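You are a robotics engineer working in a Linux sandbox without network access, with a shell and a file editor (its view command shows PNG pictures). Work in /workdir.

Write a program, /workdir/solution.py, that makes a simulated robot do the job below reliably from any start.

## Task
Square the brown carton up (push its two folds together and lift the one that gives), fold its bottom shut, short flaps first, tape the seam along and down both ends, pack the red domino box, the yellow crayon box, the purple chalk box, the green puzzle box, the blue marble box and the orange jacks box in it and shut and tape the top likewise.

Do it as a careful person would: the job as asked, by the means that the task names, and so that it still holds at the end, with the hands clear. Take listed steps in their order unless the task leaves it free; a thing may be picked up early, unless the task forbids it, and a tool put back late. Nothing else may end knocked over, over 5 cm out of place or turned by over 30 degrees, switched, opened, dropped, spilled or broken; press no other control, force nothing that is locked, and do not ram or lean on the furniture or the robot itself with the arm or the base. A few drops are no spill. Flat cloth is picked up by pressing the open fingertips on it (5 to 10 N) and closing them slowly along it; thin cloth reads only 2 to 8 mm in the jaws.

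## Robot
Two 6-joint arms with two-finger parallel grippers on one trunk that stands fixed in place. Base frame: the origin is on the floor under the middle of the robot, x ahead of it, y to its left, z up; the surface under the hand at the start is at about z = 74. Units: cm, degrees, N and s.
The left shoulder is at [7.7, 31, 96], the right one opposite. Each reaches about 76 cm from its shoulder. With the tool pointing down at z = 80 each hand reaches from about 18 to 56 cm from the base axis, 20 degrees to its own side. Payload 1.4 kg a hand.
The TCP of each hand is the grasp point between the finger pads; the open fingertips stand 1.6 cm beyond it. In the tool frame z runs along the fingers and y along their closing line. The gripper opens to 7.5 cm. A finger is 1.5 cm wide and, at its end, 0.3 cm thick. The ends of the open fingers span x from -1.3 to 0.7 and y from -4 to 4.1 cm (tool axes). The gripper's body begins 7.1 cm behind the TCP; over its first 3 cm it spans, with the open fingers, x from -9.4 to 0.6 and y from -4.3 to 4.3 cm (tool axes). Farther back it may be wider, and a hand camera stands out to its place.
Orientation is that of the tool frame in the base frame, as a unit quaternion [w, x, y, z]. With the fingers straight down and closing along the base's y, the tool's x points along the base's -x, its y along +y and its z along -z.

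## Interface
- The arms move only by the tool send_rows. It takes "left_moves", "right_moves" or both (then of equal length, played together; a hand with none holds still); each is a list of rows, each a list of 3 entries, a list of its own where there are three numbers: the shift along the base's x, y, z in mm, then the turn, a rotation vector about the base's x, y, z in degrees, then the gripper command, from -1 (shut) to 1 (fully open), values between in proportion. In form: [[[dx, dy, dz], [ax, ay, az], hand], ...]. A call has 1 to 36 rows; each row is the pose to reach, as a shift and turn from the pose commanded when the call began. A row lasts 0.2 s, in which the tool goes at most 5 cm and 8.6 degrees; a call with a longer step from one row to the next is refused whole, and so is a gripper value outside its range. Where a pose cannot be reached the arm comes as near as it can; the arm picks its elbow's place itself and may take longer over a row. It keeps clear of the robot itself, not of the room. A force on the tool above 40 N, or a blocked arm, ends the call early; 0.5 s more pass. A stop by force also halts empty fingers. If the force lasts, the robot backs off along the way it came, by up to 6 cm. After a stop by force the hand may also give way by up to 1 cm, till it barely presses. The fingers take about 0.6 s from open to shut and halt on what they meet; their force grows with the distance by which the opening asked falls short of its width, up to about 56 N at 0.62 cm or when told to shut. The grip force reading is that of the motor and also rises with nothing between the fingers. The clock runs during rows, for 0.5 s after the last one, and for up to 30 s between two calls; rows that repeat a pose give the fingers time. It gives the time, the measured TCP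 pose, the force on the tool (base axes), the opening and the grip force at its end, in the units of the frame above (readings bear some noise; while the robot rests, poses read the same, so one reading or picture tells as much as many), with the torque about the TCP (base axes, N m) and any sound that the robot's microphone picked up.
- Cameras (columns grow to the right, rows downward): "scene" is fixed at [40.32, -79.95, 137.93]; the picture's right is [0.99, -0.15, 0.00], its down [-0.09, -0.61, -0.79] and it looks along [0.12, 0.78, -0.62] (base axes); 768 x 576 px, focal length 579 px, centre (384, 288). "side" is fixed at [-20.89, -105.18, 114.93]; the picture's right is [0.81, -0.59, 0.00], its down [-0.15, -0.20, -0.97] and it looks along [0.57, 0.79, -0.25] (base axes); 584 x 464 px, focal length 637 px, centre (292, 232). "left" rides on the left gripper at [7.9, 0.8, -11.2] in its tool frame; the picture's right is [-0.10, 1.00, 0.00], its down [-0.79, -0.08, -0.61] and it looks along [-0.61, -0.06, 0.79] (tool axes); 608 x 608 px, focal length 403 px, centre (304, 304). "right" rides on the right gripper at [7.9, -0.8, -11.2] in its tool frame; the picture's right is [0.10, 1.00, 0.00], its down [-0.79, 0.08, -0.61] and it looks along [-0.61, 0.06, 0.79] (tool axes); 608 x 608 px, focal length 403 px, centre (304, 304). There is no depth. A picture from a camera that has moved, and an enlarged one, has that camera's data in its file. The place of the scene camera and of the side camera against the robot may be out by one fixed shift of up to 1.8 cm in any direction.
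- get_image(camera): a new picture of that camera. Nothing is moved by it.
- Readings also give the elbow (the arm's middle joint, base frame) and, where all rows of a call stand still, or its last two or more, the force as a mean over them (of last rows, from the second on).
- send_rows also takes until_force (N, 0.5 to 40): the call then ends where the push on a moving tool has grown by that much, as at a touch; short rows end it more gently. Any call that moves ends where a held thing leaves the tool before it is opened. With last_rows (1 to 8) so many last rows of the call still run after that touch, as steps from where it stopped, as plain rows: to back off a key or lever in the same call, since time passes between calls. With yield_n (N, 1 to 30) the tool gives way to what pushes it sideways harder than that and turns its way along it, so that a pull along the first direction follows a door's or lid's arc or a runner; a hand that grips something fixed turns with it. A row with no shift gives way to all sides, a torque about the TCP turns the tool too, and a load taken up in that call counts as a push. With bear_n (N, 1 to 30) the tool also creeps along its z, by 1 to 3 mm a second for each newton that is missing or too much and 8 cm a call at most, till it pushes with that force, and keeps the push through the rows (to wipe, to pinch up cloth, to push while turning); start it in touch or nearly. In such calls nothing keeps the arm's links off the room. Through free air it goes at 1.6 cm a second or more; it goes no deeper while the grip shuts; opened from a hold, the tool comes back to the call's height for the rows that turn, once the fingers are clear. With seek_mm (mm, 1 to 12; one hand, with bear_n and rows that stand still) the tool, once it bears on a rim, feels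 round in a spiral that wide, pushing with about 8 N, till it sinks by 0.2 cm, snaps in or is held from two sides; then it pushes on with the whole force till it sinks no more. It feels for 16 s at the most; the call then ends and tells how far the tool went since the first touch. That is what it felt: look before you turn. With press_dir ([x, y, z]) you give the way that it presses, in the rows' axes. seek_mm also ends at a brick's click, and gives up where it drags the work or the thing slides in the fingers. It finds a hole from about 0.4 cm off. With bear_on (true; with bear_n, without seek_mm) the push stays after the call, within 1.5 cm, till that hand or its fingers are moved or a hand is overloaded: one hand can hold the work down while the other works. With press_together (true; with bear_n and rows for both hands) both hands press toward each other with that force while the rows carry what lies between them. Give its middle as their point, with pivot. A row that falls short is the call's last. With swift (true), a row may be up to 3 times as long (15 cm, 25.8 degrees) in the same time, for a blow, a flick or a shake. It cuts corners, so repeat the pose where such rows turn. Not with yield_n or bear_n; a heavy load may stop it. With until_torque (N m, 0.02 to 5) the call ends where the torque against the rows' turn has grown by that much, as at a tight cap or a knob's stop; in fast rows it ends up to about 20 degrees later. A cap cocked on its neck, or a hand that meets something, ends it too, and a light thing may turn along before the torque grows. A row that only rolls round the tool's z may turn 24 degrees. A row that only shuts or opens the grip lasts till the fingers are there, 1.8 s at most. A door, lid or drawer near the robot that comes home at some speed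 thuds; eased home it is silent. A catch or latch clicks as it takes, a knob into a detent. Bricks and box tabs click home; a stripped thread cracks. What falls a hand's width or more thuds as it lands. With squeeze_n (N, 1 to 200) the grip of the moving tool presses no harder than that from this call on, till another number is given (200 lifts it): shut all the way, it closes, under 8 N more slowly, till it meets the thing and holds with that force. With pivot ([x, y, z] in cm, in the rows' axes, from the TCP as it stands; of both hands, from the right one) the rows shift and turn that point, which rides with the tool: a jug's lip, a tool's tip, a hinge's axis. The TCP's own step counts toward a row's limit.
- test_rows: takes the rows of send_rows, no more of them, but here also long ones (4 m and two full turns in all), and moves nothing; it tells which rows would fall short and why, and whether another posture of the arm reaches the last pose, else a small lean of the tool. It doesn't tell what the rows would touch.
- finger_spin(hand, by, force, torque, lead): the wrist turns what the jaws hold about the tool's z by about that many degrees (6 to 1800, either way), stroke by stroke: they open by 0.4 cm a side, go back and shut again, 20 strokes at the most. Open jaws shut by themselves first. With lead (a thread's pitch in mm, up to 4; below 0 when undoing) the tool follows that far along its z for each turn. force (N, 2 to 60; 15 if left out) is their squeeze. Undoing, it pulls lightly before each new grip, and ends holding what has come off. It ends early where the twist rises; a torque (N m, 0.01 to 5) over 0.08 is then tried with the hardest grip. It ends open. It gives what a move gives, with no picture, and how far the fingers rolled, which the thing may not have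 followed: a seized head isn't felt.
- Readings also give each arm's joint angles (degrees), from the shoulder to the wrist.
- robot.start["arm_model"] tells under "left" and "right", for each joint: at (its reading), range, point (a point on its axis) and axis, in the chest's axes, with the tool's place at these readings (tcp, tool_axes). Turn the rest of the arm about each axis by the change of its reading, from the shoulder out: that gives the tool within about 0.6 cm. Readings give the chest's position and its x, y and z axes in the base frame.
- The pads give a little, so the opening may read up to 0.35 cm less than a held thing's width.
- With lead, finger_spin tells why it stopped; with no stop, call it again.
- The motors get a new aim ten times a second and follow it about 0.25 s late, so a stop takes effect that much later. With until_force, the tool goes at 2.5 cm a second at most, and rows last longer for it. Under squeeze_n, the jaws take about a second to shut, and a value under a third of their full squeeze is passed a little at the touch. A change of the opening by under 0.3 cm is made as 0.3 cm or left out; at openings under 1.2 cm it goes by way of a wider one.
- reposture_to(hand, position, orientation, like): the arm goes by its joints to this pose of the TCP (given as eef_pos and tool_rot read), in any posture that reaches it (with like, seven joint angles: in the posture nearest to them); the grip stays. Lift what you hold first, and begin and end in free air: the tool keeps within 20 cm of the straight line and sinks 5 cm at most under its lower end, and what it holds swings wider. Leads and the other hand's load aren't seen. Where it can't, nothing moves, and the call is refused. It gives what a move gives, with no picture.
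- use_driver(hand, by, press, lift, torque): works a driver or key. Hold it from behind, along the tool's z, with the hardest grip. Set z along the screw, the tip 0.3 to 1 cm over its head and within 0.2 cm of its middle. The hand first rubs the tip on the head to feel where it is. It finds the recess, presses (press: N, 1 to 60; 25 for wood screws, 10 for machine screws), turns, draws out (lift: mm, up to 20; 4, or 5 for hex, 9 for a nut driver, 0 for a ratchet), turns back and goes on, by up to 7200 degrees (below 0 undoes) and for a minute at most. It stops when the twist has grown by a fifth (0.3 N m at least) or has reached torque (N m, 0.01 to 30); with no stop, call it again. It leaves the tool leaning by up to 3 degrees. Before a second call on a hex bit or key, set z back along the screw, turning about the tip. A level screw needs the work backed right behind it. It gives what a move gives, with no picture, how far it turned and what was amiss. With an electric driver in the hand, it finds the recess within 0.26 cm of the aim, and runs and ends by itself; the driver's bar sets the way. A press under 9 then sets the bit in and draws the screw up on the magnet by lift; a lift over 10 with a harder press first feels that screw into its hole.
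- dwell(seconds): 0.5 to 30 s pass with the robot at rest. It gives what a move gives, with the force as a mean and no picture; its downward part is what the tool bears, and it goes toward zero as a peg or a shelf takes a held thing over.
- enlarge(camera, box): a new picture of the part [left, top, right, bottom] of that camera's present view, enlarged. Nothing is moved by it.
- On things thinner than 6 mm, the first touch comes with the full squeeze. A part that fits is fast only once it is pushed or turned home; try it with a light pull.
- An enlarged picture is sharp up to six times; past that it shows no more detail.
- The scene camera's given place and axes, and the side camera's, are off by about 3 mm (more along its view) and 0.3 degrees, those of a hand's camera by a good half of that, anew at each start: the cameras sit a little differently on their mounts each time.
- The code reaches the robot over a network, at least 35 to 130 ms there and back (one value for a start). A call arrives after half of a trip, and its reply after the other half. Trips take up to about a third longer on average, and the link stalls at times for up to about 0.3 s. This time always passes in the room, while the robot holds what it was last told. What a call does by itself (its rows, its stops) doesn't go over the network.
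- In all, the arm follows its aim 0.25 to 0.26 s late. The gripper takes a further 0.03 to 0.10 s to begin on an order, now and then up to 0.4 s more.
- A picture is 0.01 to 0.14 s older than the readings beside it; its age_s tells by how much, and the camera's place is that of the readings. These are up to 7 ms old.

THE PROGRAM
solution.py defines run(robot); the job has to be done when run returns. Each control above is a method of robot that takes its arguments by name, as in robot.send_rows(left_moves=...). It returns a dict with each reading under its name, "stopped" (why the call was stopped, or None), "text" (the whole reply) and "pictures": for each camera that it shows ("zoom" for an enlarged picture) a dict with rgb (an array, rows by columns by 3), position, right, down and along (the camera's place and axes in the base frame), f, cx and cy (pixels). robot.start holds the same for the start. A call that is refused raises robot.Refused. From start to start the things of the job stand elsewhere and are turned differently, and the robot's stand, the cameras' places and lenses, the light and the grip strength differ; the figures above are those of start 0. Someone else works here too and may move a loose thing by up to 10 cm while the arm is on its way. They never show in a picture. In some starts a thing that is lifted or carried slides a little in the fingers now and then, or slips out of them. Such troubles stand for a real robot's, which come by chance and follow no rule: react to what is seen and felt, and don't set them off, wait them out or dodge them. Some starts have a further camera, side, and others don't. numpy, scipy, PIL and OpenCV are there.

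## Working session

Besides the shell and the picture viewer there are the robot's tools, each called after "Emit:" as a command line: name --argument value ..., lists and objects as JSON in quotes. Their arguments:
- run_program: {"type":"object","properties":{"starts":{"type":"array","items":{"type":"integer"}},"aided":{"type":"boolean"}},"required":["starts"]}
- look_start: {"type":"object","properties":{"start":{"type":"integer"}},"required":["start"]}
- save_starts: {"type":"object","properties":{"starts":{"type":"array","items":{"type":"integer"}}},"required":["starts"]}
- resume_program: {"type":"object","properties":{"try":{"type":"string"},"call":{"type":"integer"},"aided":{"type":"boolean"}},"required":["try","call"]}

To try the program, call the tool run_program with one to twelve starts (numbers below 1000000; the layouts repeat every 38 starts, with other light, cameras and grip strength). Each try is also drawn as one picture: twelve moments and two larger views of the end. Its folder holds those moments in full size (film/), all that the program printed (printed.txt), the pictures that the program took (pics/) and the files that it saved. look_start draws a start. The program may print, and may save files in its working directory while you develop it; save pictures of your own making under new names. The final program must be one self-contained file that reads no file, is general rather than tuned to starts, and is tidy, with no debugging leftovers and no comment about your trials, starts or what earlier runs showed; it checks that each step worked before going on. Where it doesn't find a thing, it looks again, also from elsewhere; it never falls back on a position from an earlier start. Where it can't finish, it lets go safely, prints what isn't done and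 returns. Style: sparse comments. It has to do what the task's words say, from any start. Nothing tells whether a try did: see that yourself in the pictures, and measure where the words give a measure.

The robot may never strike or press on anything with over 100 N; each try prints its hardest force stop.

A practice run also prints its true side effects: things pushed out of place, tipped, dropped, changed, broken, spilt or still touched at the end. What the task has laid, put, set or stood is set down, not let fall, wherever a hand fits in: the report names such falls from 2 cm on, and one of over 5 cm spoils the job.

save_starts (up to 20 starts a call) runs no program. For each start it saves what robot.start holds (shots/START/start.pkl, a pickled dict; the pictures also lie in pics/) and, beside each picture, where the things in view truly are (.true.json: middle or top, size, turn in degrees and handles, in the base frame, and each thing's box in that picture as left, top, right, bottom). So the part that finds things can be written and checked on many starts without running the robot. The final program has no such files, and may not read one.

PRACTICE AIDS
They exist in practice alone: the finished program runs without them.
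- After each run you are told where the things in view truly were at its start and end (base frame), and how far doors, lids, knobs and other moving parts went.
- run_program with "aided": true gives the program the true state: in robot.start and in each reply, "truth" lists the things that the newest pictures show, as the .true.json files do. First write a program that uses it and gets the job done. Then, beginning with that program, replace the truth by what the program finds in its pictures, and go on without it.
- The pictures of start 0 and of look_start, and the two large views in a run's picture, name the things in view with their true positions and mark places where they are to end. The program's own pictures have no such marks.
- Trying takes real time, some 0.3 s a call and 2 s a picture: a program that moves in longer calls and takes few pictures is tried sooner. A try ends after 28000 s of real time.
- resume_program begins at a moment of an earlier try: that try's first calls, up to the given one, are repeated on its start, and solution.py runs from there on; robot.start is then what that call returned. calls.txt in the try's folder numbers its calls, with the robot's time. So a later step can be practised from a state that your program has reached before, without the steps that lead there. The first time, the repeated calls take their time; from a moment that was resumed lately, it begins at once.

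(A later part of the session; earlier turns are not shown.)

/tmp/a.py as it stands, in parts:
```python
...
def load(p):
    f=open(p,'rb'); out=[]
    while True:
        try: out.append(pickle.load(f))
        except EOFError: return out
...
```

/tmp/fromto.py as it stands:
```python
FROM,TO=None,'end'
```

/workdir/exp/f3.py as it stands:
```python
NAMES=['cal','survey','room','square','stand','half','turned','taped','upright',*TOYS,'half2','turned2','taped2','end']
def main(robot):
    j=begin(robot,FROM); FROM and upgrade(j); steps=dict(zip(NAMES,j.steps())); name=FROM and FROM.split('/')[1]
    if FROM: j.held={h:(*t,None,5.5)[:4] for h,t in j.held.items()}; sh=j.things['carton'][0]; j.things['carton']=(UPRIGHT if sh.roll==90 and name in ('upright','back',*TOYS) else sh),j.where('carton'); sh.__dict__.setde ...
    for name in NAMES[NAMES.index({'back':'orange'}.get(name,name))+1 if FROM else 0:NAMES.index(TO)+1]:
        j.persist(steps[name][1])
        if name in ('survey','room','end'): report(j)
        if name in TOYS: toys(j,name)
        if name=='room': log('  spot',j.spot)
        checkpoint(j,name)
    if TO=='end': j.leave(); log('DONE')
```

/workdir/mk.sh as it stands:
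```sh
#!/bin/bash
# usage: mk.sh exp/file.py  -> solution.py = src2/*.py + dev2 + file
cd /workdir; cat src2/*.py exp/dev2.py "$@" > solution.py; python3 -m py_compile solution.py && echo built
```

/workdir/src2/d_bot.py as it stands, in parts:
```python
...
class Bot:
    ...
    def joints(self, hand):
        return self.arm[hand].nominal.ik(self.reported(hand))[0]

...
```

```bash
cd /workdir; cat > /tmp/t1.py <<'E'
import pickle,glob,numpy as np
np.set_printoptions(precision=0,suppress=True,linewidth=200)
for d in sorted(glob.glob('runs/116_*')+glob.glob('runs/106_*')):
    tr={int(l.split()[0]):l.split()[1] for l in open(d+'/trace.txt')}
    f=open(d+'/joints.pk','rb'); out={}
    while True:
        try: n,name,k,A=pickle.load(f)
        except EOFError: break
        for h,a in A.items():
            F=np.linalg.norm(a[6])
            if F>30 and n in tr:
                key=(h[0],tr[n].split('>')[-1].split(':')[0]); 
                if F>out.get(key,(0,))[0]: out[key]=(F,np.array(a[6]),a[4],n)
    print(d[5:],' '.join(f'{k[0]}:{k[1]} {v[0]:.0f} p{np.linalg.norm(v[2]):.0f} |' for k,v in out.items()))
E
python3 /tmp/t1.py; awk '/CHECKPOINT yellow/,/CHECKPOINT green/' runs/116_start28/log.txt | cut -c1-200;  awk '/CHECKPOINT stand/,/CHECKPOINT taped /' runs/116_start29/log.txt | cut -c1-200
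```

```text
106_start13 
106_start18 
106_start23 
106_start24 
106_start25 
106_start26 
106_start27 
106_start28 
116_start12 
116_start18 
116_start24 
116_start28 
116_start29 
116_start30 
116_start32 
116_start33 
CHECKPOINT yellow call 702 t 1075.8 real 933
  found purple  (64.2,24.1,81) ([63.7, 24.4, 75.3], -98.0, 0)
  found purple  (60.7,24.6,82) ([60.2, 24.9, 76.2], -99.0, 90)
  found purple  (42.1,-2.3,29) ([41.7, -2.0, 76.2], -150.0, 90)
  found purple  (42.0,-2.0,30) ([41.5, -1.7, 76.2], -150.0, 90)
  found purple  (41.9,-1.9,30) ([41.5, -1.6, 76.2], -150.0, 90)
  found purple  (41.9,-1.7,30) ([41.4, -1.4, 76.2], -149.0, 90)
  found purple  (41.8,-1.5,31) ([41.3, -1.2, 76.2], -149.0, 90)
  !! FAIL pack:2458>take:1325 the purple cannot be gripped
  see g:2726>recover:2474 (42.2,-25.9,-88)->(42.2,-26.0,-88) r90 w90 n798 sh0.66 sc0.45 v3 | [34.2, -26.0, 78.7] yaw 92.0 tilt 90 wall 89.8 bbf=90 btf=3 rbf=90
  found purple  (40.0,2.4,30) ([39.6, 2.7, 76.2], -150.0, 90)
  found purple  (38.5,4.7,34) ([38.1, 5.0, 75.3], -146.0, 180)
  see pack:2460>look_inside:2414 (42.2,-26.0,-88)->(42.2,-26.0,-86) r90 w90 n299 sh0.53 sc0.13 v3 | [34.3, -26.0, 78.7] yaw 92.0 tilt 90 wall 89.8 bbf=90 btf=3
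  TOY purple [ 4.1 -3.1  2.9] -2 167
CHECKPOINT purple call 897 t 1429.4 real 1155
  found green  (41.3,-7.8,89) ([40.9, -7.5, 75.8], -91.0, 0)
  !! FAIL take:1296>plan:2445 the green box has moved
  see g:2726>recover:2474 (42.2,-26.0,-86)->(42.2,-27.0,-87) r90 w90 n826 sh0.68 sc0.46 v3 | [34.4, -27.1, 78.7] yaw 93.0 tilt 90 wall 89.8 bbf=90 btf=3 rbf=90
  see pack:2460>look_inside:2414 (42.2,-27.0,-87)->(42.3,-26.8,-87) r90 w90 n397 sh0.57 sc0.15 v3 | [34.4, -27.1, 78.7] yaw 93.0 tilt 90 wall 89.8 btf=3 fbf=90
  TOY green [4.2 3.2 2.5] -1 0
CHECKPOINT green call 1001 t 1605.5 real 1287
CHECKPOINT stand call 153 t 245.6 real 181
  see true_up:2086>see_shear:2073 (43.6,-12.9,-90)->(43.6,-12.9,-90) r-90 w90 n384 sh0.88 sc0.56 v1 | [35.7, -12.8, 86.1] yaw -90.0 tilt 90 wall 88.4 
  see fold_and_tape:2364>fold_short_flaps:2169 (43.6,-12.9,-90)->(43.6,-12.8,-89) r-90 w90 n477 sh0.64 sc0.42 v3 | [35.6, -13.0, 86.1] yaw -89.0 tilt 90 wall 87.9 lbf=65 rbf=64
  see fold_and_tape:2366>fold_far_flap:2262 (43.6,-12.8,-89)->(43.7,-13.1,-89) r-90 w90 n249 sh0.64 sc0.49 v2 | [35.7, -13.2, 86.1] yaw -90.0 tilt 90 wall 89.8 bbf=75 lbf=89 rbf=89
  see fold_and_tape:2366>fold_far_flap:2273 (43.7,-13.1,-89)->(43.0,-12.9,-90) r-90 w90 n324 sh0.58 sc0.35 v2 | [34.8, -13.1, 86.1] yaw -89.0 tilt 90 wall 89.0 bbf=90 lbf=90 rbf=90
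  see fold_and_tape:2368>fold_near_flap:2304 (43.0,-12.9,-90)->(44.7,-12.8,-90) r-90 w90 n566 sh0.75 sc0.44 v2 | [36.9, -12.9, 86.1] yaw -90.0 tilt 91 wall 88.5 bbf=90 fbf=89 lbf=90 rbf=90
  !! FAIL strip:1807>see_gun_held:1772 the tape gun is not to be seen in the hand
  see g:2726>recover:2474 (44.7,-12.8,-90)->(44.4,-12.6,-91) r-90 w90 n406 sh0.88 sc0.50 v1 | [36.6, -12.5, 86.1] yaw -91.0 tilt 90 wall 88.8 bbf=53 fbf=52 lbf=88
  found gun 0 (54.0,-59.8,20) ([50.7, -62.0, 76.9], 20.0, 0)
  held [-0.4 -0.   0.3  1.6 -0.3 -1.7] mid [ 44.3 -38.8  98.8] tilt 90 ([43.9, -38.5, 98.4], 90)
  held [ 0.  -0.1 -0.   0.3  0.1 -0.1] mid [ 44.7 -41.6 109.5] tilt 90 ([44.4, -41.2, 109.1], 90)
  see tape_half:2343>tape_reaches:2326 (44.5,-12.5,-91)->(43.8,-12.4,-90) r-90 w90 n373 sh0.64 sc0.40 v2 | [35.8, -12.5, 86.1] yaw -90.0 tilt 90 wall 88.9 bbf=90 fbf=90 lbf=90 rbf=90
  tape [ 6.3 16.3] rips 9 True
  see tape_half:2344>let_up:2350 (43.8,-12.4,-90)->(43.4,-11.4,-88) r-90 w90 n914 sh0.63 sc0.34 v3 | [35.4, -11.9, 86.1] yaw -87.0 tilt 90 wall 88.9 bbf=90 fbf=90 lbf=90 rbf=90
CHECKPOINT half call 423 t 626.3 real 568
  see slide:1618>clamp:1596 (43.0,-13.0,-44)->(43.4,-12.4,-46) r-90 w90 n822 sh0.67 sc0.60 v3 | [37.7, -18.0, 86.1] yaw -45.0 tilt 90 wall 88.9 bbf=90 btf=7 fbf=90 lbf=90 rbf=90
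  see slide:1618>clamp:1596 (43.0,-13.0,46)->(42.8,-13.0,49) r-90 w90 n839 sh0.61 sc0.49 v3 | [48.2, -18.5, 86.1] yaw 48.0 tilt 90 wall 88.9 bbf=90 btf=7 fbf=90 lbf=90 rbf=90
  see slide:1618>clamp:1596 (43.0,-13.0,90)->(43.4,-13.0,90) r-90 w90 n747 sh0.59 sc0.20 v3 | [50.8, -13.4, 86.1] yaw 90.0 tilt 90 wall 88.9 bbf=90 fbf=90 lbf=90 rbf=90
CHECKPOINT turned call 505 t 763.2 real 668
  !! STOP pick_gun:1745>take:1320 stopped in row 6 (right hand): the held thing left the tool; the commanded pose is now the measured one
  !! FAIL pick_gun:1745>take:1320 stopped in row 6 (right hand): the held thing left the tool; the commanded pose is now the measured 
  found gun 0 (54.2,-60.0,24) ([50.6, -62.1, 76.9], 21.0, 0)
  see g:2726>recover:2474 (43.4,-13.0,-90)->(43.3,-13.0,-90) r-90 w90 n732 sh0.57 sc0.17 v3 | [50.8, -13.4, 86.1] yaw 90.0 tilt 90 wall 88.9 bbf=90 fbf=90 lbf=90 rbf=90
  held [-0.3 -0.   0.3  1.3  0.5 -1.6] mid [ 43.4 -39.5  98.6] tilt 90 ([43.0, -39.1, 98.2], 90)
  held [-0.1 -0.  -0.   0.8 -1.4 -0.2] mid [ 44.  -42.2 109.4] tilt 89 ([43.8, -41.8, 109.1], 90)
  see tape_half:2342>let_up:2350 (43.4,-13.0,-90)->(43.5,-12.8,-90) r-90 w90 n763 sh0.55 sc0.15 v3 | [50.9, -13.0, 86.1] yaw 91.0 tilt 90 wall 88.8 bbf=90 fbf=90 lbf=90 rbf=90
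  see tape_half:2343>tape_reaches:2326 (43.5,-12.8,-90)->(44.1,-12.7,-92) r-90 w90 n656 sh0.42 sc0.14 v3 | [50.9, -13.0, 86.1] yaw 91.0 tilt 90 wall 88.8 bbf=90 fbf=90 lbf=90 rbf=90
  tape [ 6.8 21.3] rips 8 True
CHECKPOINT taped call 618 t 936.6 real 839
```

```bash
cd /workdir && wc -l src2/*.py && cat go.sh && cat s.sh && ls runs | tail -12
```

```text
   208 src2/a_kin.py
   298 src2/b_see.py
    68 src2/c_things.py
   418 src2/d_bot.py
    77 src2/e_cal.py
   169 src2/f_look.py
   383 src2/g_hand.py
   227 src2/h_gun.py
   690 src2/i_job.py
  2538 total
#!/bin/bash
# usage: go.sh FROM|- TO [file]
cd /workdir; f=$([ "$1" = - ] && echo None || echo "'$1'"); echo "FROM,TO=$f,'$2'" > /tmp/fromto.py; ./mk.sh ${3:-exp/f3.py} /tmp/fromto.py
[ "$1" != - ] && grep "CHECKPOINT ${1#*/} " runs/${1%/*}/log.txt
#!/bin/bash
# summary of runs: s.sh 083 084 ...
cd /workdir; for n in "${@:-$(ls runs | tail -1 | cut -c1-3)}"; do for d in runs/${n}_*; do echo "== $d: $(grep CHECKPOINT $d/log.txt | tail -1)"; awk '/CHECKPOINT/{c=$2; next} /!! (FAIL|REACH)|ABORT|DONE|TOY|  tape /{print "  [" c "]" substr($0,1,175)}' $d/log.txt | grep -v "${EX:-zzzz}"; done; done
112_start18
113_start18
114_start28
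115_start28
116_start12
116_start18
116_start24
116_start28
116_start29
116_start30
116_start32
116_start33
```

```bash
cd /workdir && cat src2/i_job.py | sed -n 1,420p
```

```text
# ---------------------------------------------------------------- the job

LYING, UPRIGHT = carton(-180, 90, SHUT, OPEN), carton(90, 90, SHUT, OPEN)
SHEARED = [carton(-90, wall) for wall in (55, 72, 108, 125)]
LYING_PLACE = vec(48.6, -18.5)
# the angles at which the near, the short and the far upper flaps may be left standing
FLAP_STATES = [(0, 0, 0), (0, 30, 0), (0, 65, 0), (0, 75, 12), (0, 80, 28), (0, 85, 42), (0, 88, 53), (25, 88, 53), (42, 88, 42),
               (53, 88, 53), (90, 90, 90)]
# where in the carton each toy's inner lower edge is set down
SLOTS = {"red": (-5, 1.5, 0.7), "yellow": (-5, -2.1, 1.4), "purple": (5, -2.1, 1.4), "green": (5, 1.5, 0.7),
         "blue": (0, -1.7, 3.4), "orange": (0, 1.5, 4.3)}


class Job(Gunner):
    """The steps of the job."""

    inside, effort, flap_states = dict.fromkeys(TOYS, 0.0), 7, FLAP_STATES[:1]

    def make_room(self):
        """Chooses the place to work at, and clears it and the carton's way there."""
        edge = max(next((x for x in range(10, 50) if self.table.inset([(x, y, TABLE)]) > 0), 32) for y in (-8, -20))
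        self.spot = vec(np.clip(edge + 11, 43, 49), -13)
        self.landing, self.berth = self.spot + (0, 0.8 * (self.spot[0] - 43)), vec(max(self.spot[0], 47), -24)
        start, end = self.where("carton"), placed(*self.berth, -90)
        self.zones = [block((-20 - 1.5 * t, 20 + 2.5 * t), (-13.5, 13.5), (-1, 9), None, blend(start, end, t))
                      for t in np.linspace(0, 1, 5)]
        self.zones.append(block((-17, 20), (-14.5, 16), (-1, 9), None, placed(*self.spot, -90)))
        if self.in_the_way(*self.things["gun"]):
            self.stage_gun()
        for name in sorted(TOYS, key=lambda n: self.where(n)[0, 3]):
            if self.in_the_way(*self.things[name]):
                self.move_toy(name, lambda: self.waiting_places(name))
        self.zones = self.zones[-2:]

    def waiting_places(self, name):
        places = self.free_places(name, np.arange(24, 66, 3), np.arange(-4, 42, 3), (-60, -20, 20, 90), self.zones)
        base = self.bot.arm["left"].base
        places.sort(key=lambda p: max(45, np.linalg.norm(p[1][:3, 3] - base)) / 8 - min(p[0], 4.5) + abs(p[1][1, 0]))
        return [T for room, T in places[:60] if room > 1]

    def see_sleeve(self, guess, angles, reach):
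        """Finds the carton on its long wall, and the angle of its end walls; the guess is for the lower wall's middle."""
        def attempt(views, angle, T, reach):
            return locate(views, carton(0, angle), T @ pose((WIDE * cosd(angle), 0, 0)), reach, 2 * reach)

        self.bot.stand_back(apply(guess, carton(0).corners[::3]))
        views = [self.bot.view("scene", guess[:3, 3] + 6 * Z, 30)]
        seen = max((attempt(views, a, guess, reach) for a in angles), key=lambda s: s.merit)
        for step in (6, 3, 1):
            wall = seen.shape.wall
            T = seen.T @ pose((-WIDE * cosd(wall), 0, 0))
            others = [attempt(views, a, T, 0.5) for a in (wall - step, wall + step) if a > 1]
            seen = max([seen] + others, key=lambda s: s.merit)
        self.things["carton"] = seen.shape, seen.T
        if not seen.sure:
            self.see_carton([carton(0, a) for a in (2, 25, 50, 70, 90, 110)], reach=4, free=HANDS)
        return self.things["carton"][0].wall

    def square(self):
        """Holds the left fold, and lifts the right one up and over, far enough for the creases to take."""
        beyond = 140
        for least in (89, 89, 87, 85, 85):
            shape, T = self.things["carton"]
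            wall = self.see_sleeve(T @ pose((-WIDE * cosd(shape.wall), 0, 0)), (2, 25, 50, 70, 90), 3)
            if least <= wall <= 98:
                return
            if wall < 8:
                self.things["carton"] = FLAT, self.where("carton")
                self.lay_out(self.berth)
            elif wall > 78:
                beyond += 0.6 * (91 - wall)
            self.raise_fold(beyond)
        raise Failure("the carton does not stay square")

    def raise_fold(self, beyond):
        bot, (shape, T) = self.bot, self.things["carton"]
        C = T @ pose((-WIDE * cosd(shape.wall), 0, 0))
        u, v = C[:3, 0], C[:3, 1]
        flat, stay, low, slack, floor = shape.wall < 8, 0.0, 0.0, 0.0, 0.0

        def finger(x, z, lean):
            return reaching(apply(C, (x, 0, z)), aim(leaning(u, lean), -v))

        def holding(out=0.0, up=0.0):
            return finger(stay - 11 - out, low + up, 42)

        def fold_at(angle, lean=28):
            deep = np.interp(angle, (2, 30), (0, 1))
            T = finger(LONG + 2 * WIDE * cosd(angle) + 0.5 * deep + slack, floor + 2 * WIDE * sind(angle), lean)
            return shifted(T, T[:3, 2] * (0.3 + 1.2 * deep))

        def squeeze(force):
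            return {"left": force * u - 3 * Z, "right": -force * u}

        beside = finger(28.5, 1.2, 28) if flat else shifted(fold_at(shape.wall), 2 * u)
        bot.jaws(left=0, right=0, rows=2)
        self.approach(left=holding(1.5, 6), right=shifted(beside, 4.5 * Z))
        bot.move(left=holding(1.5, 1.2), right=beside, step=1.5)
        bot.settle(*HANDS)
        if flat:
            bot.move(left=holding(1.5), right=finger(28.5, 0, 28), push=each(-3 * Z), rows=3)
            floor, low = bot.miss("right")[2], bot.miss("left")[2]
            bot.move(right=finger(28.5, floor + 0.3, 28), push={"right": 0 * Z}, rows=2)
            bot.settle("right", within=0.15)
            bot.move(left=holding(), right=finger(26, floor + 0.3, 28), push=squeeze(4), rows=4)
            bot.press(**squeeze(9))
            stay, slack = bot.miss("left") @ u, bot.miss("right") @ u
            expect(abs(slack - stay) < 3, "the fingers have missed the carton's folds")
            bot.move(left=holding(), right=finger(26 + slack, floor + 2.8, 28), step=0.7)
            bot.press(**squeeze(18), rows=6)
            bot.press_together(28, rows=self.effort)
        else:
            bot.move(left=holding(1.5), push={"left": -3 * Z}, rows=3)
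            bot.move(left=holding(), right=fold_at(shape.wall), rows=4)
        for angle, force in ((20, 17), (30, 14), (45, 8), (60, 4), (75, 2), (88, 2)):
            if angle > shape.wall:
                bot.move(right=fold_at(angle), push=squeeze(force if flat else min(force, 9)), step=1.0)
                if flat and angle == 45 and (bot.miss("right") - bot.miss("left")) @ u > 0.8:
                    self.effort = 11
                    bot.move(right=fold_at(4), step=1.0)
                    raise Failure("the folds do not give")
                expect(np.linalg.norm(bot.miss("right")) < 4, "the fold does not rise")
        bot.move(right=fold_at(97, 45), push={"right": -2 * u - 2 * Z}, step=1)
        bot.press(right=-1.5 * u - 9 * Z)
        bot.move(left=[holding(2, 1), holding(7, 5), holding(16, 10)], push={"left": 0 * Z})
        for angle, lean, force in ((110, 40, 8), (122, 30, 6), (beyond, 20, 6)):
            bot.move(right=fold_at(min(angle, beyond), lean), push={"right": -u - force * Z}, step=1.0)
        bot.robot.dwell(seconds=6)
        bot.move(right=[fold_at(a, 25) for a in (125, 110, 95) if a < beyond], push={"right": -2 * Z}, step=1.5)
        bot.move(right=[shifted(fold_at(80, 25), 2 * u + Z), shifted(fold_at(80, 25), 5 * (u + Z))], push={"right": 0 * Z})
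        self.things["carton"] = carton(0), shifted(C, -3 * u)

    def tumble(self):
        """Clamps the end walls near their near edges and lifts, so that the carton rolls over onto its far wall."""
        bot, (before, T) = self.bot, self.things["carton"]
        out, low = 4.5, 1.1
        start = T @ pose((0, -out, before.middle - low))
        end = placed(*LYING_PLACE, -90) @ pose((0, -low, LYING.middle + out))
        top = TABLE + np.hypot(LYING.middle + out, before.middle - low) + 0.5
        frames = [blend(start, end, t) for t in (0.1, 0.3, 0.55, 0.8, 1, 1, 1)]
        frames = [shifted(F, rise * (top - F[2, 3]) * Z) for F, rise in zip(frames, (0.35, 0.7, 0.95, 1, 0.7, 0.3, -0.05))]

        def hands(F, off, up=0.0):
            v, poses = F[:3, 1], {}
            for hand in HANDS:
                u = bot.arm[hand].side * F[:3, 0]
                R = aim(leaning(u, 45), -v * cosd(15) + (Z + u) * sind(15) * sind(45))
                poses[hand] = reaching(F[:3, 3] - u * (LONG + 0.3 + off) + up * Z, R, vec(0.7, 0, 1.6))
            return poses

        def squeeze(F):
            return {"left": 7.5 * F[:3, 0], "right": -7.5 * F[:3, 0]}

        def spread(F):
            return (bot.miss("right") - bot.miss("left")) @ F[:3, 0] / 2

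        bot.jaws(left=0, right=0, rows=2)
        self.approach(**hands(start, 4, 2))
        bot.move(**hands(start, 1.2))
        bot.settle(*HANDS)
        bot.move(**hands(start, 0), push=squeeze(start), rows=6)
        off, stray = spread(start), each(0 * Z)
        expect(abs(off) < 1.5, "the fingers have missed the carton's end walls")
        for F in frames:
            bot.move(**{h: shifted(U, -stray[h]) for h, U in hands(F, off).items()}, push=squeeze(F), step=0.7)
            if spread(F) < -1.25:
                break
            stray = {h: np.clip(0.5 * (stray[h] + bot.miss(h) * (1, 0, 1)), -1.5, 1.5) for h in HANDS}
        bot.move(**hands(F, 1.5), push=each(0 * Z), rows=6)
        bot.move(**hands(F, 4.5, 2))
        self.see_carton([LYING, before], placed(*LYING_PLACE, -90), 4, 12, HANDS)
        expect(self.things["carton"][0] is LYING, "the carton has not turned over")

    def set_on_end(self, after):
        """Pinches the upper long flap of the lying carton, and rolls the carton onto its far end."""
        if self.things["carton"][0].roll:
            self.slide(LYING_PLACE, within=(1.4, 5))
        place = self.landing
        bot, arm, (before, T) = self.bot, self.bot.arm["left"], self.things["carton"]
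        far, near = before.corners[:, 1].max(), before.corners[:, 1].min()
        pivots = T @ pose(far * Y), placed(*place, -90) @ pose(-(WIDE + BOARD) * Y)
        frames = [shifted(blend(*pivots, t * t), min(1.5, 9 * t, 9 - 9 * t) * Z) @ pose(R=rot(X, -90 * t)) @ pose(-far * Y)
                  for t in np.linspace(0, 1, 10)]

        def pinch(x, lean, deep):
            R = aim(Y * cosd(lean) + X * sind(lean), Y * sind(lean) - X * cosd(lean))
            return reaching((x, near + deep, 2 * WIDE + 1.5 * BOARD), R, vec(-0.3, 0, 1.2))

        def before_edge(G):
            raised = G @ pose(R=rot(X, 14 * np.sign(G[2, 1])))
            return shifted(raised, (near - 2.4 - G[1, 3]) * Y - X)

        def merit(G):
            room, q = before.clearance(apply(G, outline(3.0))).min(), arm.ik(T @ before_edge(G))[0]
            margins = [arm.margin(T @ G) + 8, arm.margin(frames[-1] @ G) - 4, 4 * arm.from_trunk(q),
                       4 * arm.from_trunk(arm.ik(T @ G)[0])]
            return min(*margins, 6, 30 * room - 9) + G[1, 3] - near - abs(G[0, 3]) / 2

        G = max((pinch(*p) for p in product((1, 0, -2, -4), (45, 52, 60, 68), (2.6, 3.2, 4))), key=merit)
        clear = before_edge(G)
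        bot.jaws(left=4.5, rows=2)
        self.approach(left=T @ clear)
        bot.settle("left")
        bot.move(left=T @ G, step=1.2)
        bot.settle("left", tries=1)
        bot.jaws(left=0, squeeze=30, rows=6)
        held = 0.1 < bot.width("left") < 1.2
        if held:
            bot.move(left=[F @ G for F in frames[1:]] + [shifted(frames[-1] @ G, -0.2 * Z)], step=1.2, turn=4)
        bot.jaws(left=3.5)
        bot.move(left=frames[-1] @ shifted(G, clear[:3, 3] - G[:3, 3] - 2.5 * X) if held else T @ clear, step=1.5)
        self.see_carton([after, before], placed(*place, -90), 3, 8, HANDS)
        expect(self.things["carton"][0] is after, "the carton has not come to stand")

    def stand(self):
        shape = self.things["carton"][0]
        if shape.roll == 0:
            if abs(shape.wall - 90) > 8:
                self.square()
            self.set_on_end(carton(-90))

    def see_shear(self):
        """Finds the sleeve on its end, and the angle of its end walls."""
        views = self.see_carton([carton(-90), *SHEARED], reach=3, turn=12, free=HANDS)
        for step in (7, 3):
            shape, T = self.things["carton"]
            seen = max((locate(views, carton(-90, shape.wall + d), T, 0.5, 4) for d in (0, -step, step)), key=lambda s: s.merit)
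            self.things["carton"] = seen.shape, seen.T if seen.T[1, 0] < 0 else slid(seen.T, (0, 0, 180))
        return self.things["carton"]

    def true_up(self):
        """Sets the sleeve on its end square and in its place, if its flaps are all still up."""
        shape = self.things["carton"][0]
        if shape.roll > 0 or max(shape.flaps) >= 15:
            return
        for slack in (1, 1, 1.2, 1.4, 1.6):
            shape, T = self.see_shear()
            errors = np.linalg.norm(T[:2, 3] - self.landing), abs(yaw_of(T) + 90), abs(shape.wall - 90)
            if (np.array(errors) < slack * vec(3.5, 8, 8)).all():
                self.things["carton"] = carton(-90), T
                return
            self.carry_sleeve(placed(*self.landing, yaw_of(T) - np.clip(yaw_of(T) + 90, -40, 40)))
        raise Failure("the carton does not stay square")

    def carry_sleeve(self, goal):
        """Pinches both short flaps, takes the sleeve to the goal and bends it square."""
        bot, (shape, T) = self.bot, self.things["carton"]
        beyond = 90 + np.clip(0.6 * (90 - shape.wall), -15, 15)
        stations = [(T, shape.wall, 0), *((blend(T, goal, t), np.interp(t, (0, 1), (shape.wall, 90)), 0.8) for t in (0, 0.5, 1)),
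                    (goal, beyond, 0.8), (goal, 90, 0.8), (goal, 90, -0.3)]

        def path(hand, lean, along):
            poses = []
            for F, wall, up in stations:
                d = F[:3, :3] @ vec(cosd(wall), sind(wall), 0)
                p = apply(F, (-bot.arm[hand].side * (LONG + BOARD / 2), 0, 2 * shape.middle - 2.8 + up)) + along * d
                poses.append(reaching(p, aim(leaning(d, lean), -d), vec(-0.3, 0, 1.2)))
            return [backed(poses[0], 0.8), *poses, backed(poses[-1], 0.8)]

        paths = {h: max((path(h, *p) for p in product((30, 40, 20, 50, 10), (0, -2))),
                        key=lambda poses: min(8, bot.arm[h].margin(*poses))) for h in HANDS}
        bot.jaws(left=5.5, right=5.5, rows=2)
        self.approach(**{h: p[0] for h, p in paths.items()})
        bot.settle(*HANDS)
        bot.move(**{h: p[1] for h, p in paths.items()}, step=1.2)
        bot.jaws(left=0, right=0, squeeze=40, rows=7)
        held = all(0.1 < bot.width(h) < 1.2 for h in HANDS)
        if held:
            bot.move(**{h: p[2:-1] for h, p in paths.items()}, step=1, turn=3, rows=3)
            self.things["carton"] = carton(-90), goal
        bot.jaws(left=4, right=4)
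        bot.move(**{h: p[-1 if held else 0] for h, p in paths.items()}, step=1.5)

    def upper(self, near, short, far):
        """The standing carton's shape, with these angles of the flaps that are up."""
        if self.things["carton"][0].roll < 0:
            shape = carton(-90, 90, (near, short, far, short), OPEN)
        else:
            shape = carton(90, 90, SHUT, (far, short, near, short))
        shape.flaps = near, short, far
        return shape

    def standing(self, states):
        """The shapes that the standing carton may have, with its upper flaps in one of these states."""
        loose = self.things["carton"][0].roll < 0 and (0, 0, 0) in states
        return [self.upper(*state) for state in states] + SHEARED * loose

    def hinges(self):
        shape, T = self.things["carton"]
        return shifted(T, (shape.middle + HINGE - 0.1) * Z)

    def spread_long_flaps(self, most):
        """Bends both long flaps outward, so that the short ones can pass between them."""
        bot, B = self.bot, self.hinges()
        u, v = B[:3, 0], B[:3, 1]

        def inside(hand, angle, up=0.0):
            s = bot.arm[hand].side
            p = apply(B, (-1.5 * s, -s * (WIDE - 0.8 + 6 * sind(angle)), 5.7 * cosd(angle) + up))
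            return reaching(p, aim(leaning(s * u, 40), -s * u))

        bot.jaws(left=0, right=0, rows=2)
        self.approach(**both(inside, -20, 5))
        bot.settle(*HANDS, tries=2)
        bot.move(**both(inside, -20), step=1.5)
        force = 2.0
        for angle in np.linspace(0, most, 4):
            bot.move(**both(inside, angle), push={"left": -force * v, "right": force * v}, step=0.8, rows=3)
            force = np.clip(force + 0.8 + 0.75 * (bot.miss("left") - bot.miss("right")) @ v, 1, 9)
        bot.move(**both(inside, -10), push=each(0 * Z), step=1)
        bot.move(**both(inside, -10, 5))
        self.see_carton(free=HANDS)

    def fold_short_flaps(self, most):
        for spread in (0, 16, 26):
            if spread:
                self.true_up()
                self.spread_long_flaps(spread)
            if self.push_short_flaps(most):
                return self.see_carton([self.upper(0, 65, 0)], reach=3)
            self.see_carton(self.standing([(0, 0, 0), (0, 25, 0)]), reach=4, turn=10, free=HANDS)
        raise Failure("the short flaps do not fold")

    def push_short_flaps(self, most):
        """Pushes them in against each other; tells whether they went."""
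        bot, B = self.bot, self.hinges()
        u = B[:3, 0]

        def inward(hand, angle):
            return bot.arm[hand].side * u * cosd(angle) - Z * sind(angle)

        def on_flap(hand, angle, off=0.5, radius=5.8):
            s = bot.arm[hand].side
            p = apply(B, (-s * LONG, 0, -BOARD)) + radius * inward(hand, angle - 90) - off * inward(hand, angle)
            return reaching(p, aim(leaning(s * u, np.interp(angle, (0, 45, 90, 135), (56, 40, 32, 22))), -s * u))

        bot.jaws(left=5, right=5, rows=2)
        self.approach(**both(on_flap, 0, 4))
        bot.settle(*HANDS)
        bot.move(**both(on_flap, 0))
        force = 2.0
        for angle in [*range(12, most, 16), most]:
            bot.move(**both(on_flap, angle), push={h: force * inward(h, angle) for h in HANDS}, step=1)
            lags = [-bot.miss(h) @ inward(h, angle) for h in HANDS]
            if np.mean(lags) > 1.6 or max(lags) > 2.8:
                break
            force = np.clip(force + 1.5 * np.mean(lags) + 0.3, 1, 8)
        back = [a for a in (90, 60) if a < angle] or [angle]
        bot.move(**{h: [on_flap(h, a) for a in back] for h in HANDS}, push=each(0 * Z), step=1.5)
        bot.move(**(both(on_flap, 30, 2, 9) if angle > 70 else both(on_flap, 0, 3, 7)))
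        return angle > 100

    def fold_far_flap(self, ajar):
        """Both hands pinch it at its root and turn it in; the right hand ends pressing it down."""
        bot, B = self.bot, self.hinges()
        u, v = B[:3, 0], B[:3, 1]

        def pinch(hand, angle, radius, x=5.8, lean=32, beyond=0.0, back=0.0, off=0.0, tilt=None):
            s = bot.arm[hand].side
            R = rot(u, angle if tilt is None else tilt) @ aim(leaning(s * u, lean), -s * u)
            p = apply(B, (-s * x, WIDE + beyond, 0)) + rot(u, angle) @ (radius * Z + off * v)
            return reaching(p - back * R[:, 2], R)

        def end_grip(angle, back=0.0):
            return pinch("left", angle, 5.5, x=8.2, lean=74, back=back)

        def pin(angle, off):
            return pinch("right", angle, 5.0, x=1.5, lean=45, off=off, tilt=5)

        def turn_in(first):
            """One hand pinches first; the other keeps its short flap down until the far one covers it."""
            second, down = OTHER[first], each(1.5)
            bot.move(**both(pinch, 15, 10.5, beyond=2.2))
            bot.settle(*HANDS)
            bot.move(**both(pinch, 15, 5, beyond=1), step=1.2)
            for opening in (6, 5, 3.5, 1.5):
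                bot.move(**both(pinch, 15, 0.6), opening={first: opening, second: max(opening, 3.5)},
                         push={h: -down[h] * Z for h in HANDS}, step=1, rows=4)
                down = {h: np.clip(down[h] + 3 * bot.miss(h)[2], 0, 9) for h in HANDS}
            for hand, angles in ((first, (22, 29, 36)), (second, (43, 51))):
                bot.jaws(**{hand: 0}, squeeze=25, rows=5)
                expect(0.1 < bot.width(hand) < 1.7, "the fingers have missed the far flap")
                for angle in angles:
                    bot.move(**both(pinch, angle, 0.6), push={h: -down[h] * Z for h in HANDS}, turn=3)
                    down = {h: np.clip(down[h] + 2.5 * bot.miss(h)[2], 2, 9) for h in HANDS}
                    if bot.miss(first)[2] > 1.9:
                        bot.move(**both(pinch, 15, 0.6), push=each(0 * Z), turn=3)
                        bot.jaws(left=6, right=6)
                        bot.move(**both(pinch, 15, 5, beyond=1), step=1.2)
                        return False
            return True

        if ajar < 20:
            bot.jaws(left=6, right=6)
            order = HANDS if self.things["carton"][0].roll > 0 else HANDS[::-1]
            expect(any(map(turn_in, order)), "the far flap jams on the short ones")
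            bot.move(left=bot.goal("left"), opening={"left": 2}, push={"left": 0 * Z, "right": -5 * Z}, rows=3)
            bot.move(left=[pinch("left", 51, 4, x=7.5, lean=45), end_grip(51)], step=1.2, turn=5)
        else:
            bot.jaws(left=3.5)
            self.approach(left=end_grip(ajar, 6), right=shifted(pin(73, 4), 5 * Z))
            bot.settle("left")
            bot.move(left=end_grip(ajar), step=1.2)
        bot.settle("left", tries=1)
        bot.jaws(left=0, squeeze=25, rows=5)
        expect(0.1 < bot.width("left") < 1.2, "the fingers have missed the far flap's end")
        bot.press(left=-6 * Z, right=0 * Z)
        if ajar < 20:
            bot.jaws(right=2)
            bot.move(right=pinch("right", 51, 0.8, back=10), step=1.5)
        bot.move(left=end_grip(74), push={"left": -7 * Z}, turn=2.5)
        bot.jaws(right=0)
        self.see_carton([self.upper(0, 90, 74)], reach=3.5, turn=10)
        B = self.hinges()
        u, v = B[:3, 0], B[:3, 1]
        bot.move(right=[shifted(bot.goal("right"), 3 * Z), pin(73, 4)])
        bot.settle("right")
        bot.move(right=pin(73, 0.3), step=1)
```

```bash
cd /workdir && cat src2/i_job.py | sed -n 420,700p
```

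```text
        bot.move(right=pin(73, 0.3), step=1)
        bot.press(right=-13 * Z - 1.0 * v + 1.5 * u, left=0 * Z)
        bot.move(left=shifted(end_grip(74), 1.1 * Z), opening={"left": 3}, rows=5)
        bot.move(left=shifted(end_grip(74, 5), 1.1 * Z), step=1.2)
        bot.move(right=pin(90, 0.3), push={"right": -17 * Z}, step=0.5)
        bot.move(left=shifted(end_grip(74, 5), 9 * Z))
        self.see_carton([self.upper(0, 90, 90)], reach=2.5)
        expect(self.pressing("right", 2.7, 2.5), "the far flap is not down")

    def pressing(self, hand, across, within):
        """Whether the fingertip lies on the shut flaps, this far beyond the seam."""
        _, y, z = apply(inv(self.hinges()), self.bot.tip(hand))
        return abs(y - across) < within and abs(z - 0.6) < 1.3

    def fold_near_flap(self):
        """The left hand pushes it over, and ends pressing on both long flaps."""
        bot, B = self.bot, self.hinges()
        u, v, arm = B[:3, 0], B[:3, 1], bot.arm["left"]
        pinned, drift, more = bot.miss("right") @ v, 0.0, 0.0

        def on_flap(angle, off=0.0):
            R = rot(u, np.interp(angle, (0, 90), (20, 0))) @ aim(leaning(u, 40), -u)
            arm.tip = vec(0.5, -1.8 * np.sign(R[:, 1] @ v), 1.6)
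            return reaching(apply(B, (-3, drift - WIDE, 0)) + rot(u, -angle) @ (5.9 * Z - (0.4 + off) * v), R, arm.tip)

        bot.jaws(left=3.6)
        bot.travel("left", shifted(on_flap(0, 1.5), 5 * Z))
        bot.settle("left")
        bot.move(left=on_flap(0, 1.5), step=1.5)
        for angle, force in ((0, 1), (10, 3.5), (20, 5.5), (32, 6.5), (45, 7.5), (60, 8.5), (75, 9.5), (90, 11)):
            way = rot(u, -angle) @ v
            bot.move(left=on_flap(angle), push={"left": (force + more) * way, "right": 0.5 * v - 19 * Z}, step=1, rows=3)
            drift = np.clip(bot.miss("right") @ v - pinned, -0.7, 2.5)
            more = np.clip(more - 1.5 * (bot.tip("left") - apply(on_flap(angle), arm.tip)) @ way, -1, 5)
        arm.tip = FINGERTIP
        bot.press(left=-24 * Z, right=-3 * Z)
        bot.move(right=shifted(bot.goal("right"), 5 * Z + 3 * u), push={"right": 0 * Z}, step=1)
        self.see_carton([self.upper(90, 90, 90)], reach=2, free=["right"])
        expect(self.pressing("left", 0, 2), "the long flaps are not down")

    def hold_down(self):
        """The left hand presses on the seam near its left end."""
        bot, B = self.bot, self.hinges()
        T = reaching(apply(B, (-8.3, 0, 0.4)), aim(leaning(B[:3, 0], 40), -B[:3, 0]), vec(0.5, 0, 1.6))
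        if bot.idle(["left"]):
            bot.jaws(left=3.6, rows=2)
            self.approach(left=shifted(T, 5 * Z))
        elif gap(bot.goal("left"), T)[0] > 2.5:
            bot.move(left=shifted(bot.goal("left"), 2 * Z), push={"left": 0 * Z}, step=0.6)
        else:
            return
        bot.move(left=shifted(T, 2.2 * Z))
        bot.move(left=T, push={"left": -18 * Z}, step=0.6)

    def tape_reaches(self, length):
        """Whether tape is to be seen down the right end wall, and this far along the seam."""
        for bearing in (-15, 20):
            B = self.hinges()
            close = self.glance("right", apply(B, (6, 0, -2)), 30, rot(Z, bearing) @ B[:3, 0], 45)
            views = self.see_carton([self.upper(90, 90, 90)], reach=2, views=[close] if close else [])
            down, along = self.tape_seen(self.hinges(), views)
            if down > 4 and along > length:
                return True
        return False

    def tape_half(self, length):
        """Tapes the right end, so that the tape then reaches this far along the seam."""
        for force in (5, 6, 7):
            if not self.held:
                self.pick_gun()
            if self.bot.idle(["left"]):
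                self.hold_down()
            self.strip(self.hinges(), force, self.hold_down)
            self.rest_gun()
            if length > 15:
                self.let_up()
            if self.tape_reaches(length):
                return self.let_up()
        raise Failure("the tape does not stick")

    def let_up(self):
        if not self.bot.idle(["left"]):
            self.bot.move(left=shifted(self.bot.goal("left"), 4 * Z), push={"left": 0 * Z}, step=1)
            self.see_carton(free=HANDS)

    def fold_and_tape(self):
        """Folds the upper flaps down from where they stand, and lays the first strip."""
        near, short, far = self.things["carton"][0].flaps
        self.stage_gun()
        if self.things["carton"][0].limp:
            self.true_up()
            self.slide(self.landing, within=(6, 13))
        else:
            self.slide(self.spot, within=(2, 6) if far < 20 else (4, 8))
        if near < 40:
            if short < 45:
                self.flap_states = FLAP_STATES[:3]
                self.fold_short_flaps(120)
            self.flap_states = FLAP_STATES[2:8]
            self.fold_far_flap(far)
            self.flap_states = FLAP_STATES[5:10]
            self.fold_near_flap()
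        self.flap_states = FLAP_STATES[6:]
        self.tape_half(12)

    def tape_on(self):
        self.stage_gun()
        self.slide(self.spot, within=(3, 7))
        self.tape_half(20.5)

    def turn_over(self):
        if self.things["carton"][0].roll == -90:
            self.slide(self.spot, within=(4, 8))
            self.tumble()
        if self.things["carton"][0] is LYING:
            self.flap_states = FLAP_STATES[:1]
            self.set_on_end(UPRIGHT)

    def way_in(self, name):
        """The toy's poses from over the carton down to its place, where it stands on its inner edge."""
        x, side = SLOTS[name][0], np.sign(SLOTS[name][1])
        last = pose(SLOTS[name], rot(X, 21 * side)) @ pose(side * TOYS[name][1] / 2 * Y)
        poses = [pose((0.4 * x, 0, 19.5)), pose((0.85 * x, 0, 9)),
                 pose(last[:3, 3] * (0.93, 0.55, 1) + 4 * Z, rot(X, 13 * side)), last]
        return [self.where("carton") @ P @ pose(R=rot(Z, 180 * (x < 0))) for P in poses]

    def stow(self, name):
        """Lowers the toy that the right hand holds into the carton, and takes the hand out."""
        bot, arm = self.bot, self.bot.arm["right"]
        self.approach(right=self.way_in(name)[0] @ arm.grip)
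        way = [T @ arm.grip for T in self.way_in(name)]
        bot.creep("right", [blend(a, b, t) for a, b, ts in zip(way, way[1:], ((0.25, 0.6, 1), (1,), (0.4, 0.75))) for t in ts])
        bot.move(right=way[3], step=0.5, turn=2)
        expect(abs(bot.width("right") - TOYS[name][1]) < 0.6, f"the {name} box has left the hand")
        arm.weight = 0.0
        bot.press(right=-2 * Z, rows=3)
        bot.press(right=0 * Z, rows=1)
        bot.jaws(right=TOYS[name][1] + 0.9)
        del self.held["right"]
        arm.carry()
        bot.move(right=[shifted(way[3], -2.2 * way[3][:3, 2] + 0.5 * Z), way[2]], step=0.9)
        bot.move(right=way[1::-1], opening={"right": 1}, step=1.8)

    def look_inside(self):
        """The toys whose colour the carton shows more of than at the last look."""
        T, before = self.where("carton"), self.inside
        view = self.glance("right", T[:3, 3] + 4 * Z, 29, T[:3, 0], 75)
        self.see_carton(reach=2, views=[view] if view else [])
        if view:
            within = (np.abs(apply(inv(self.where("carton")), CELLS)[..., :2]) < (LONG, WIDE)).all(-1)
            self.inside = {name: 0.25 * from_above(view, name, 4)[1][within].sum() for name in TOYS}
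        return [name for name in TOYS if self.inside[name] > before[name] + 3]

    def find_fallen(self, name):
        shape, T = self.things["carton"]
        if name in TOYS and shape is UPRIGHT and gap(T, self.where(name))[0] < 16 and name in self.look_inside():
            del self.things[name]
        else:
            self.find(name)

    def pack(self, name):
        size = TOYS[name]
        grip, opening = toy_grip(size, 0, 24 if SLOTS[name][0] else 3, 0, 1.7), size[1] + 2

        def handy(T):
            return max((self.ease("right", slid(T, (0, 0, turn)) @ grip, opening, [name]), turn) for turn in (0, 180))

        def places():
            T = self.where("carton")
            found = self.free_places(name, np.arange(27, 54, 3), np.arange(-11, 11, 3), (0, 30, 60, 90, -40),
                                     [block((-14, 14), (-11, 11), (-1, 9), None, T)])
            found.sort(key=lambda p: gap(p[1], placed(38, -3, 30))[0] + abs(yaw_of(p[1]) - 30) / 15 - min(p[0], 6))
            return (T for room, T in found[:80] if room > 2 and handy(T)[0] > 0.8)

        def plan():
            shape, T = self.things[name]
            ease, turn = handy(T)
            if ease < 0.2:
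                raise Moved(f"the {name} box has moved")
            self.things[name] = shape, slid(T, (0, 0, turn))
            return grip, opening, np.eye(4)

        if name not in self.things:
            return
        self.slide(vec(np.clip(self.spot[0] - 4, 40, 43), -26), within=(2.5, 6))
        for _ in range(3):
            if self.things[name][0].size != size:
                self.draw_near(name)
        expect(self.things[name][0].size == size, f"the {name} box does not lie flat")
        if handy(self.where(name))[0] < 0.6:
            self.move_toy(name, places)
        self.take("right", name, plan, TOY_SQUEEZE, size[1], TOY_WEIGHT)
        self.stow(name)
        self.look_inside()

    def recover(self):
        """Lets go, and sees how the carton has been left."""
        self.let_go()
        if self.table is None:
            return
        shape = self.things["carton"][0]
        if shape.roll == 0:
            shapes = [carton(0, wall) for wall in (2, 25, 50, 70, 90, 110)] + [carton(-90)]
        elif shape is LYING:
            shapes = [LYING, UPRIGHT]
        else:
            shapes = self.standing(self.flap_states) + [LYING] * (shape.roll < 0 and shape.flaps[0] == 90)
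        views = self.see_carton(shapes, reach=6, turn=30, free=HANDS)
        shape, T = self.things["carton"]
        if shape.roll % 180 and shape.wall == 90 and len(self.flap_states) > 1:
            views += filter(None, (self.glance(h, T[:3, 3] + shape.middle * Z, 40) for h in HANDS
                                   if all(view.camera != h for view in views)))
            self.see_flaps(views)

    def see_flaps(self, views):
        """Finds the angles at which the upper flaps have been left standing."""
        def best(states, T):
            return max((Sighting(views, self.upper(*state), T) for state in states), key=lambda s: s.evidence)

        seen = best(self.flap_states, self.where("carton"))
        for i in (1, 2, 0) if seen.shape.flaps[0] < 90 else ():
            old = seen.shape.flaps
            seen = best([(*old[:i], a, *old[i + 1:]) for a in range(old[i] - 15, old[i] + 16, 3) if 0 <= a <= 90], seen.T)
        self.things["carton"] = seen.shape, seen.T

    def persist(self, step, *args):
        """Does a step; after a mishap, puts things in order and does it again."""
        mishaps = 0.0
        while True:
            try:
                if mishaps:
                    self.recover()
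                return step(*args)
            except Exception as trouble:
                mishaps += 0.5 if isinstance(trouble, Moved) else 1
                if mishaps >= 5:
                    raise

    def steps(self):
        def seal(end):
            return [(f"folding the {end} shut", self.fold_and_tape),
                    (f"turning the carton for the {end}'s second strip", lambda: self.slide(self.spot, half_turn=True)),
                    (f"taping the {end}'s second end", self.tape_on)]

        return [("finding the carton", self.calibrate), ("finding the other things", self.survey),
                ("making room", self.make_room), ("squaring the carton", self.square), ("standing it on end", self.stand),
                *seal("bottom"), ("turning it upright", self.turn_over),
                *[(f"packing the {name} box", lambda name=name: self.pack(name)) for name in TOYS],
                *seal("top"), ("putting the tape gun back", self.return_gun)]

    def leave(self):
        """Lets go of everything, and takes the hands clear."""
        for step in (self.let_go, self.return_gun, lambda: self.bot.stand_back(BENCH)):
            try:
                step()
            except Exception as trouble:
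                print("While clearing up:", trouble)


def run(robot):
    job = Job(robot)
    steps = job.steps()
    for i, (what, step) in enumerate(steps):
        try:
            job.persist(step)
        except Exception as trouble:
            print(f"Stopped: {trouble}. Not done: {', '.join(what for what, _ in steps[i:])}.")
            break
    else:
        print("The carton is packed and taped.")
    job.leave()
```

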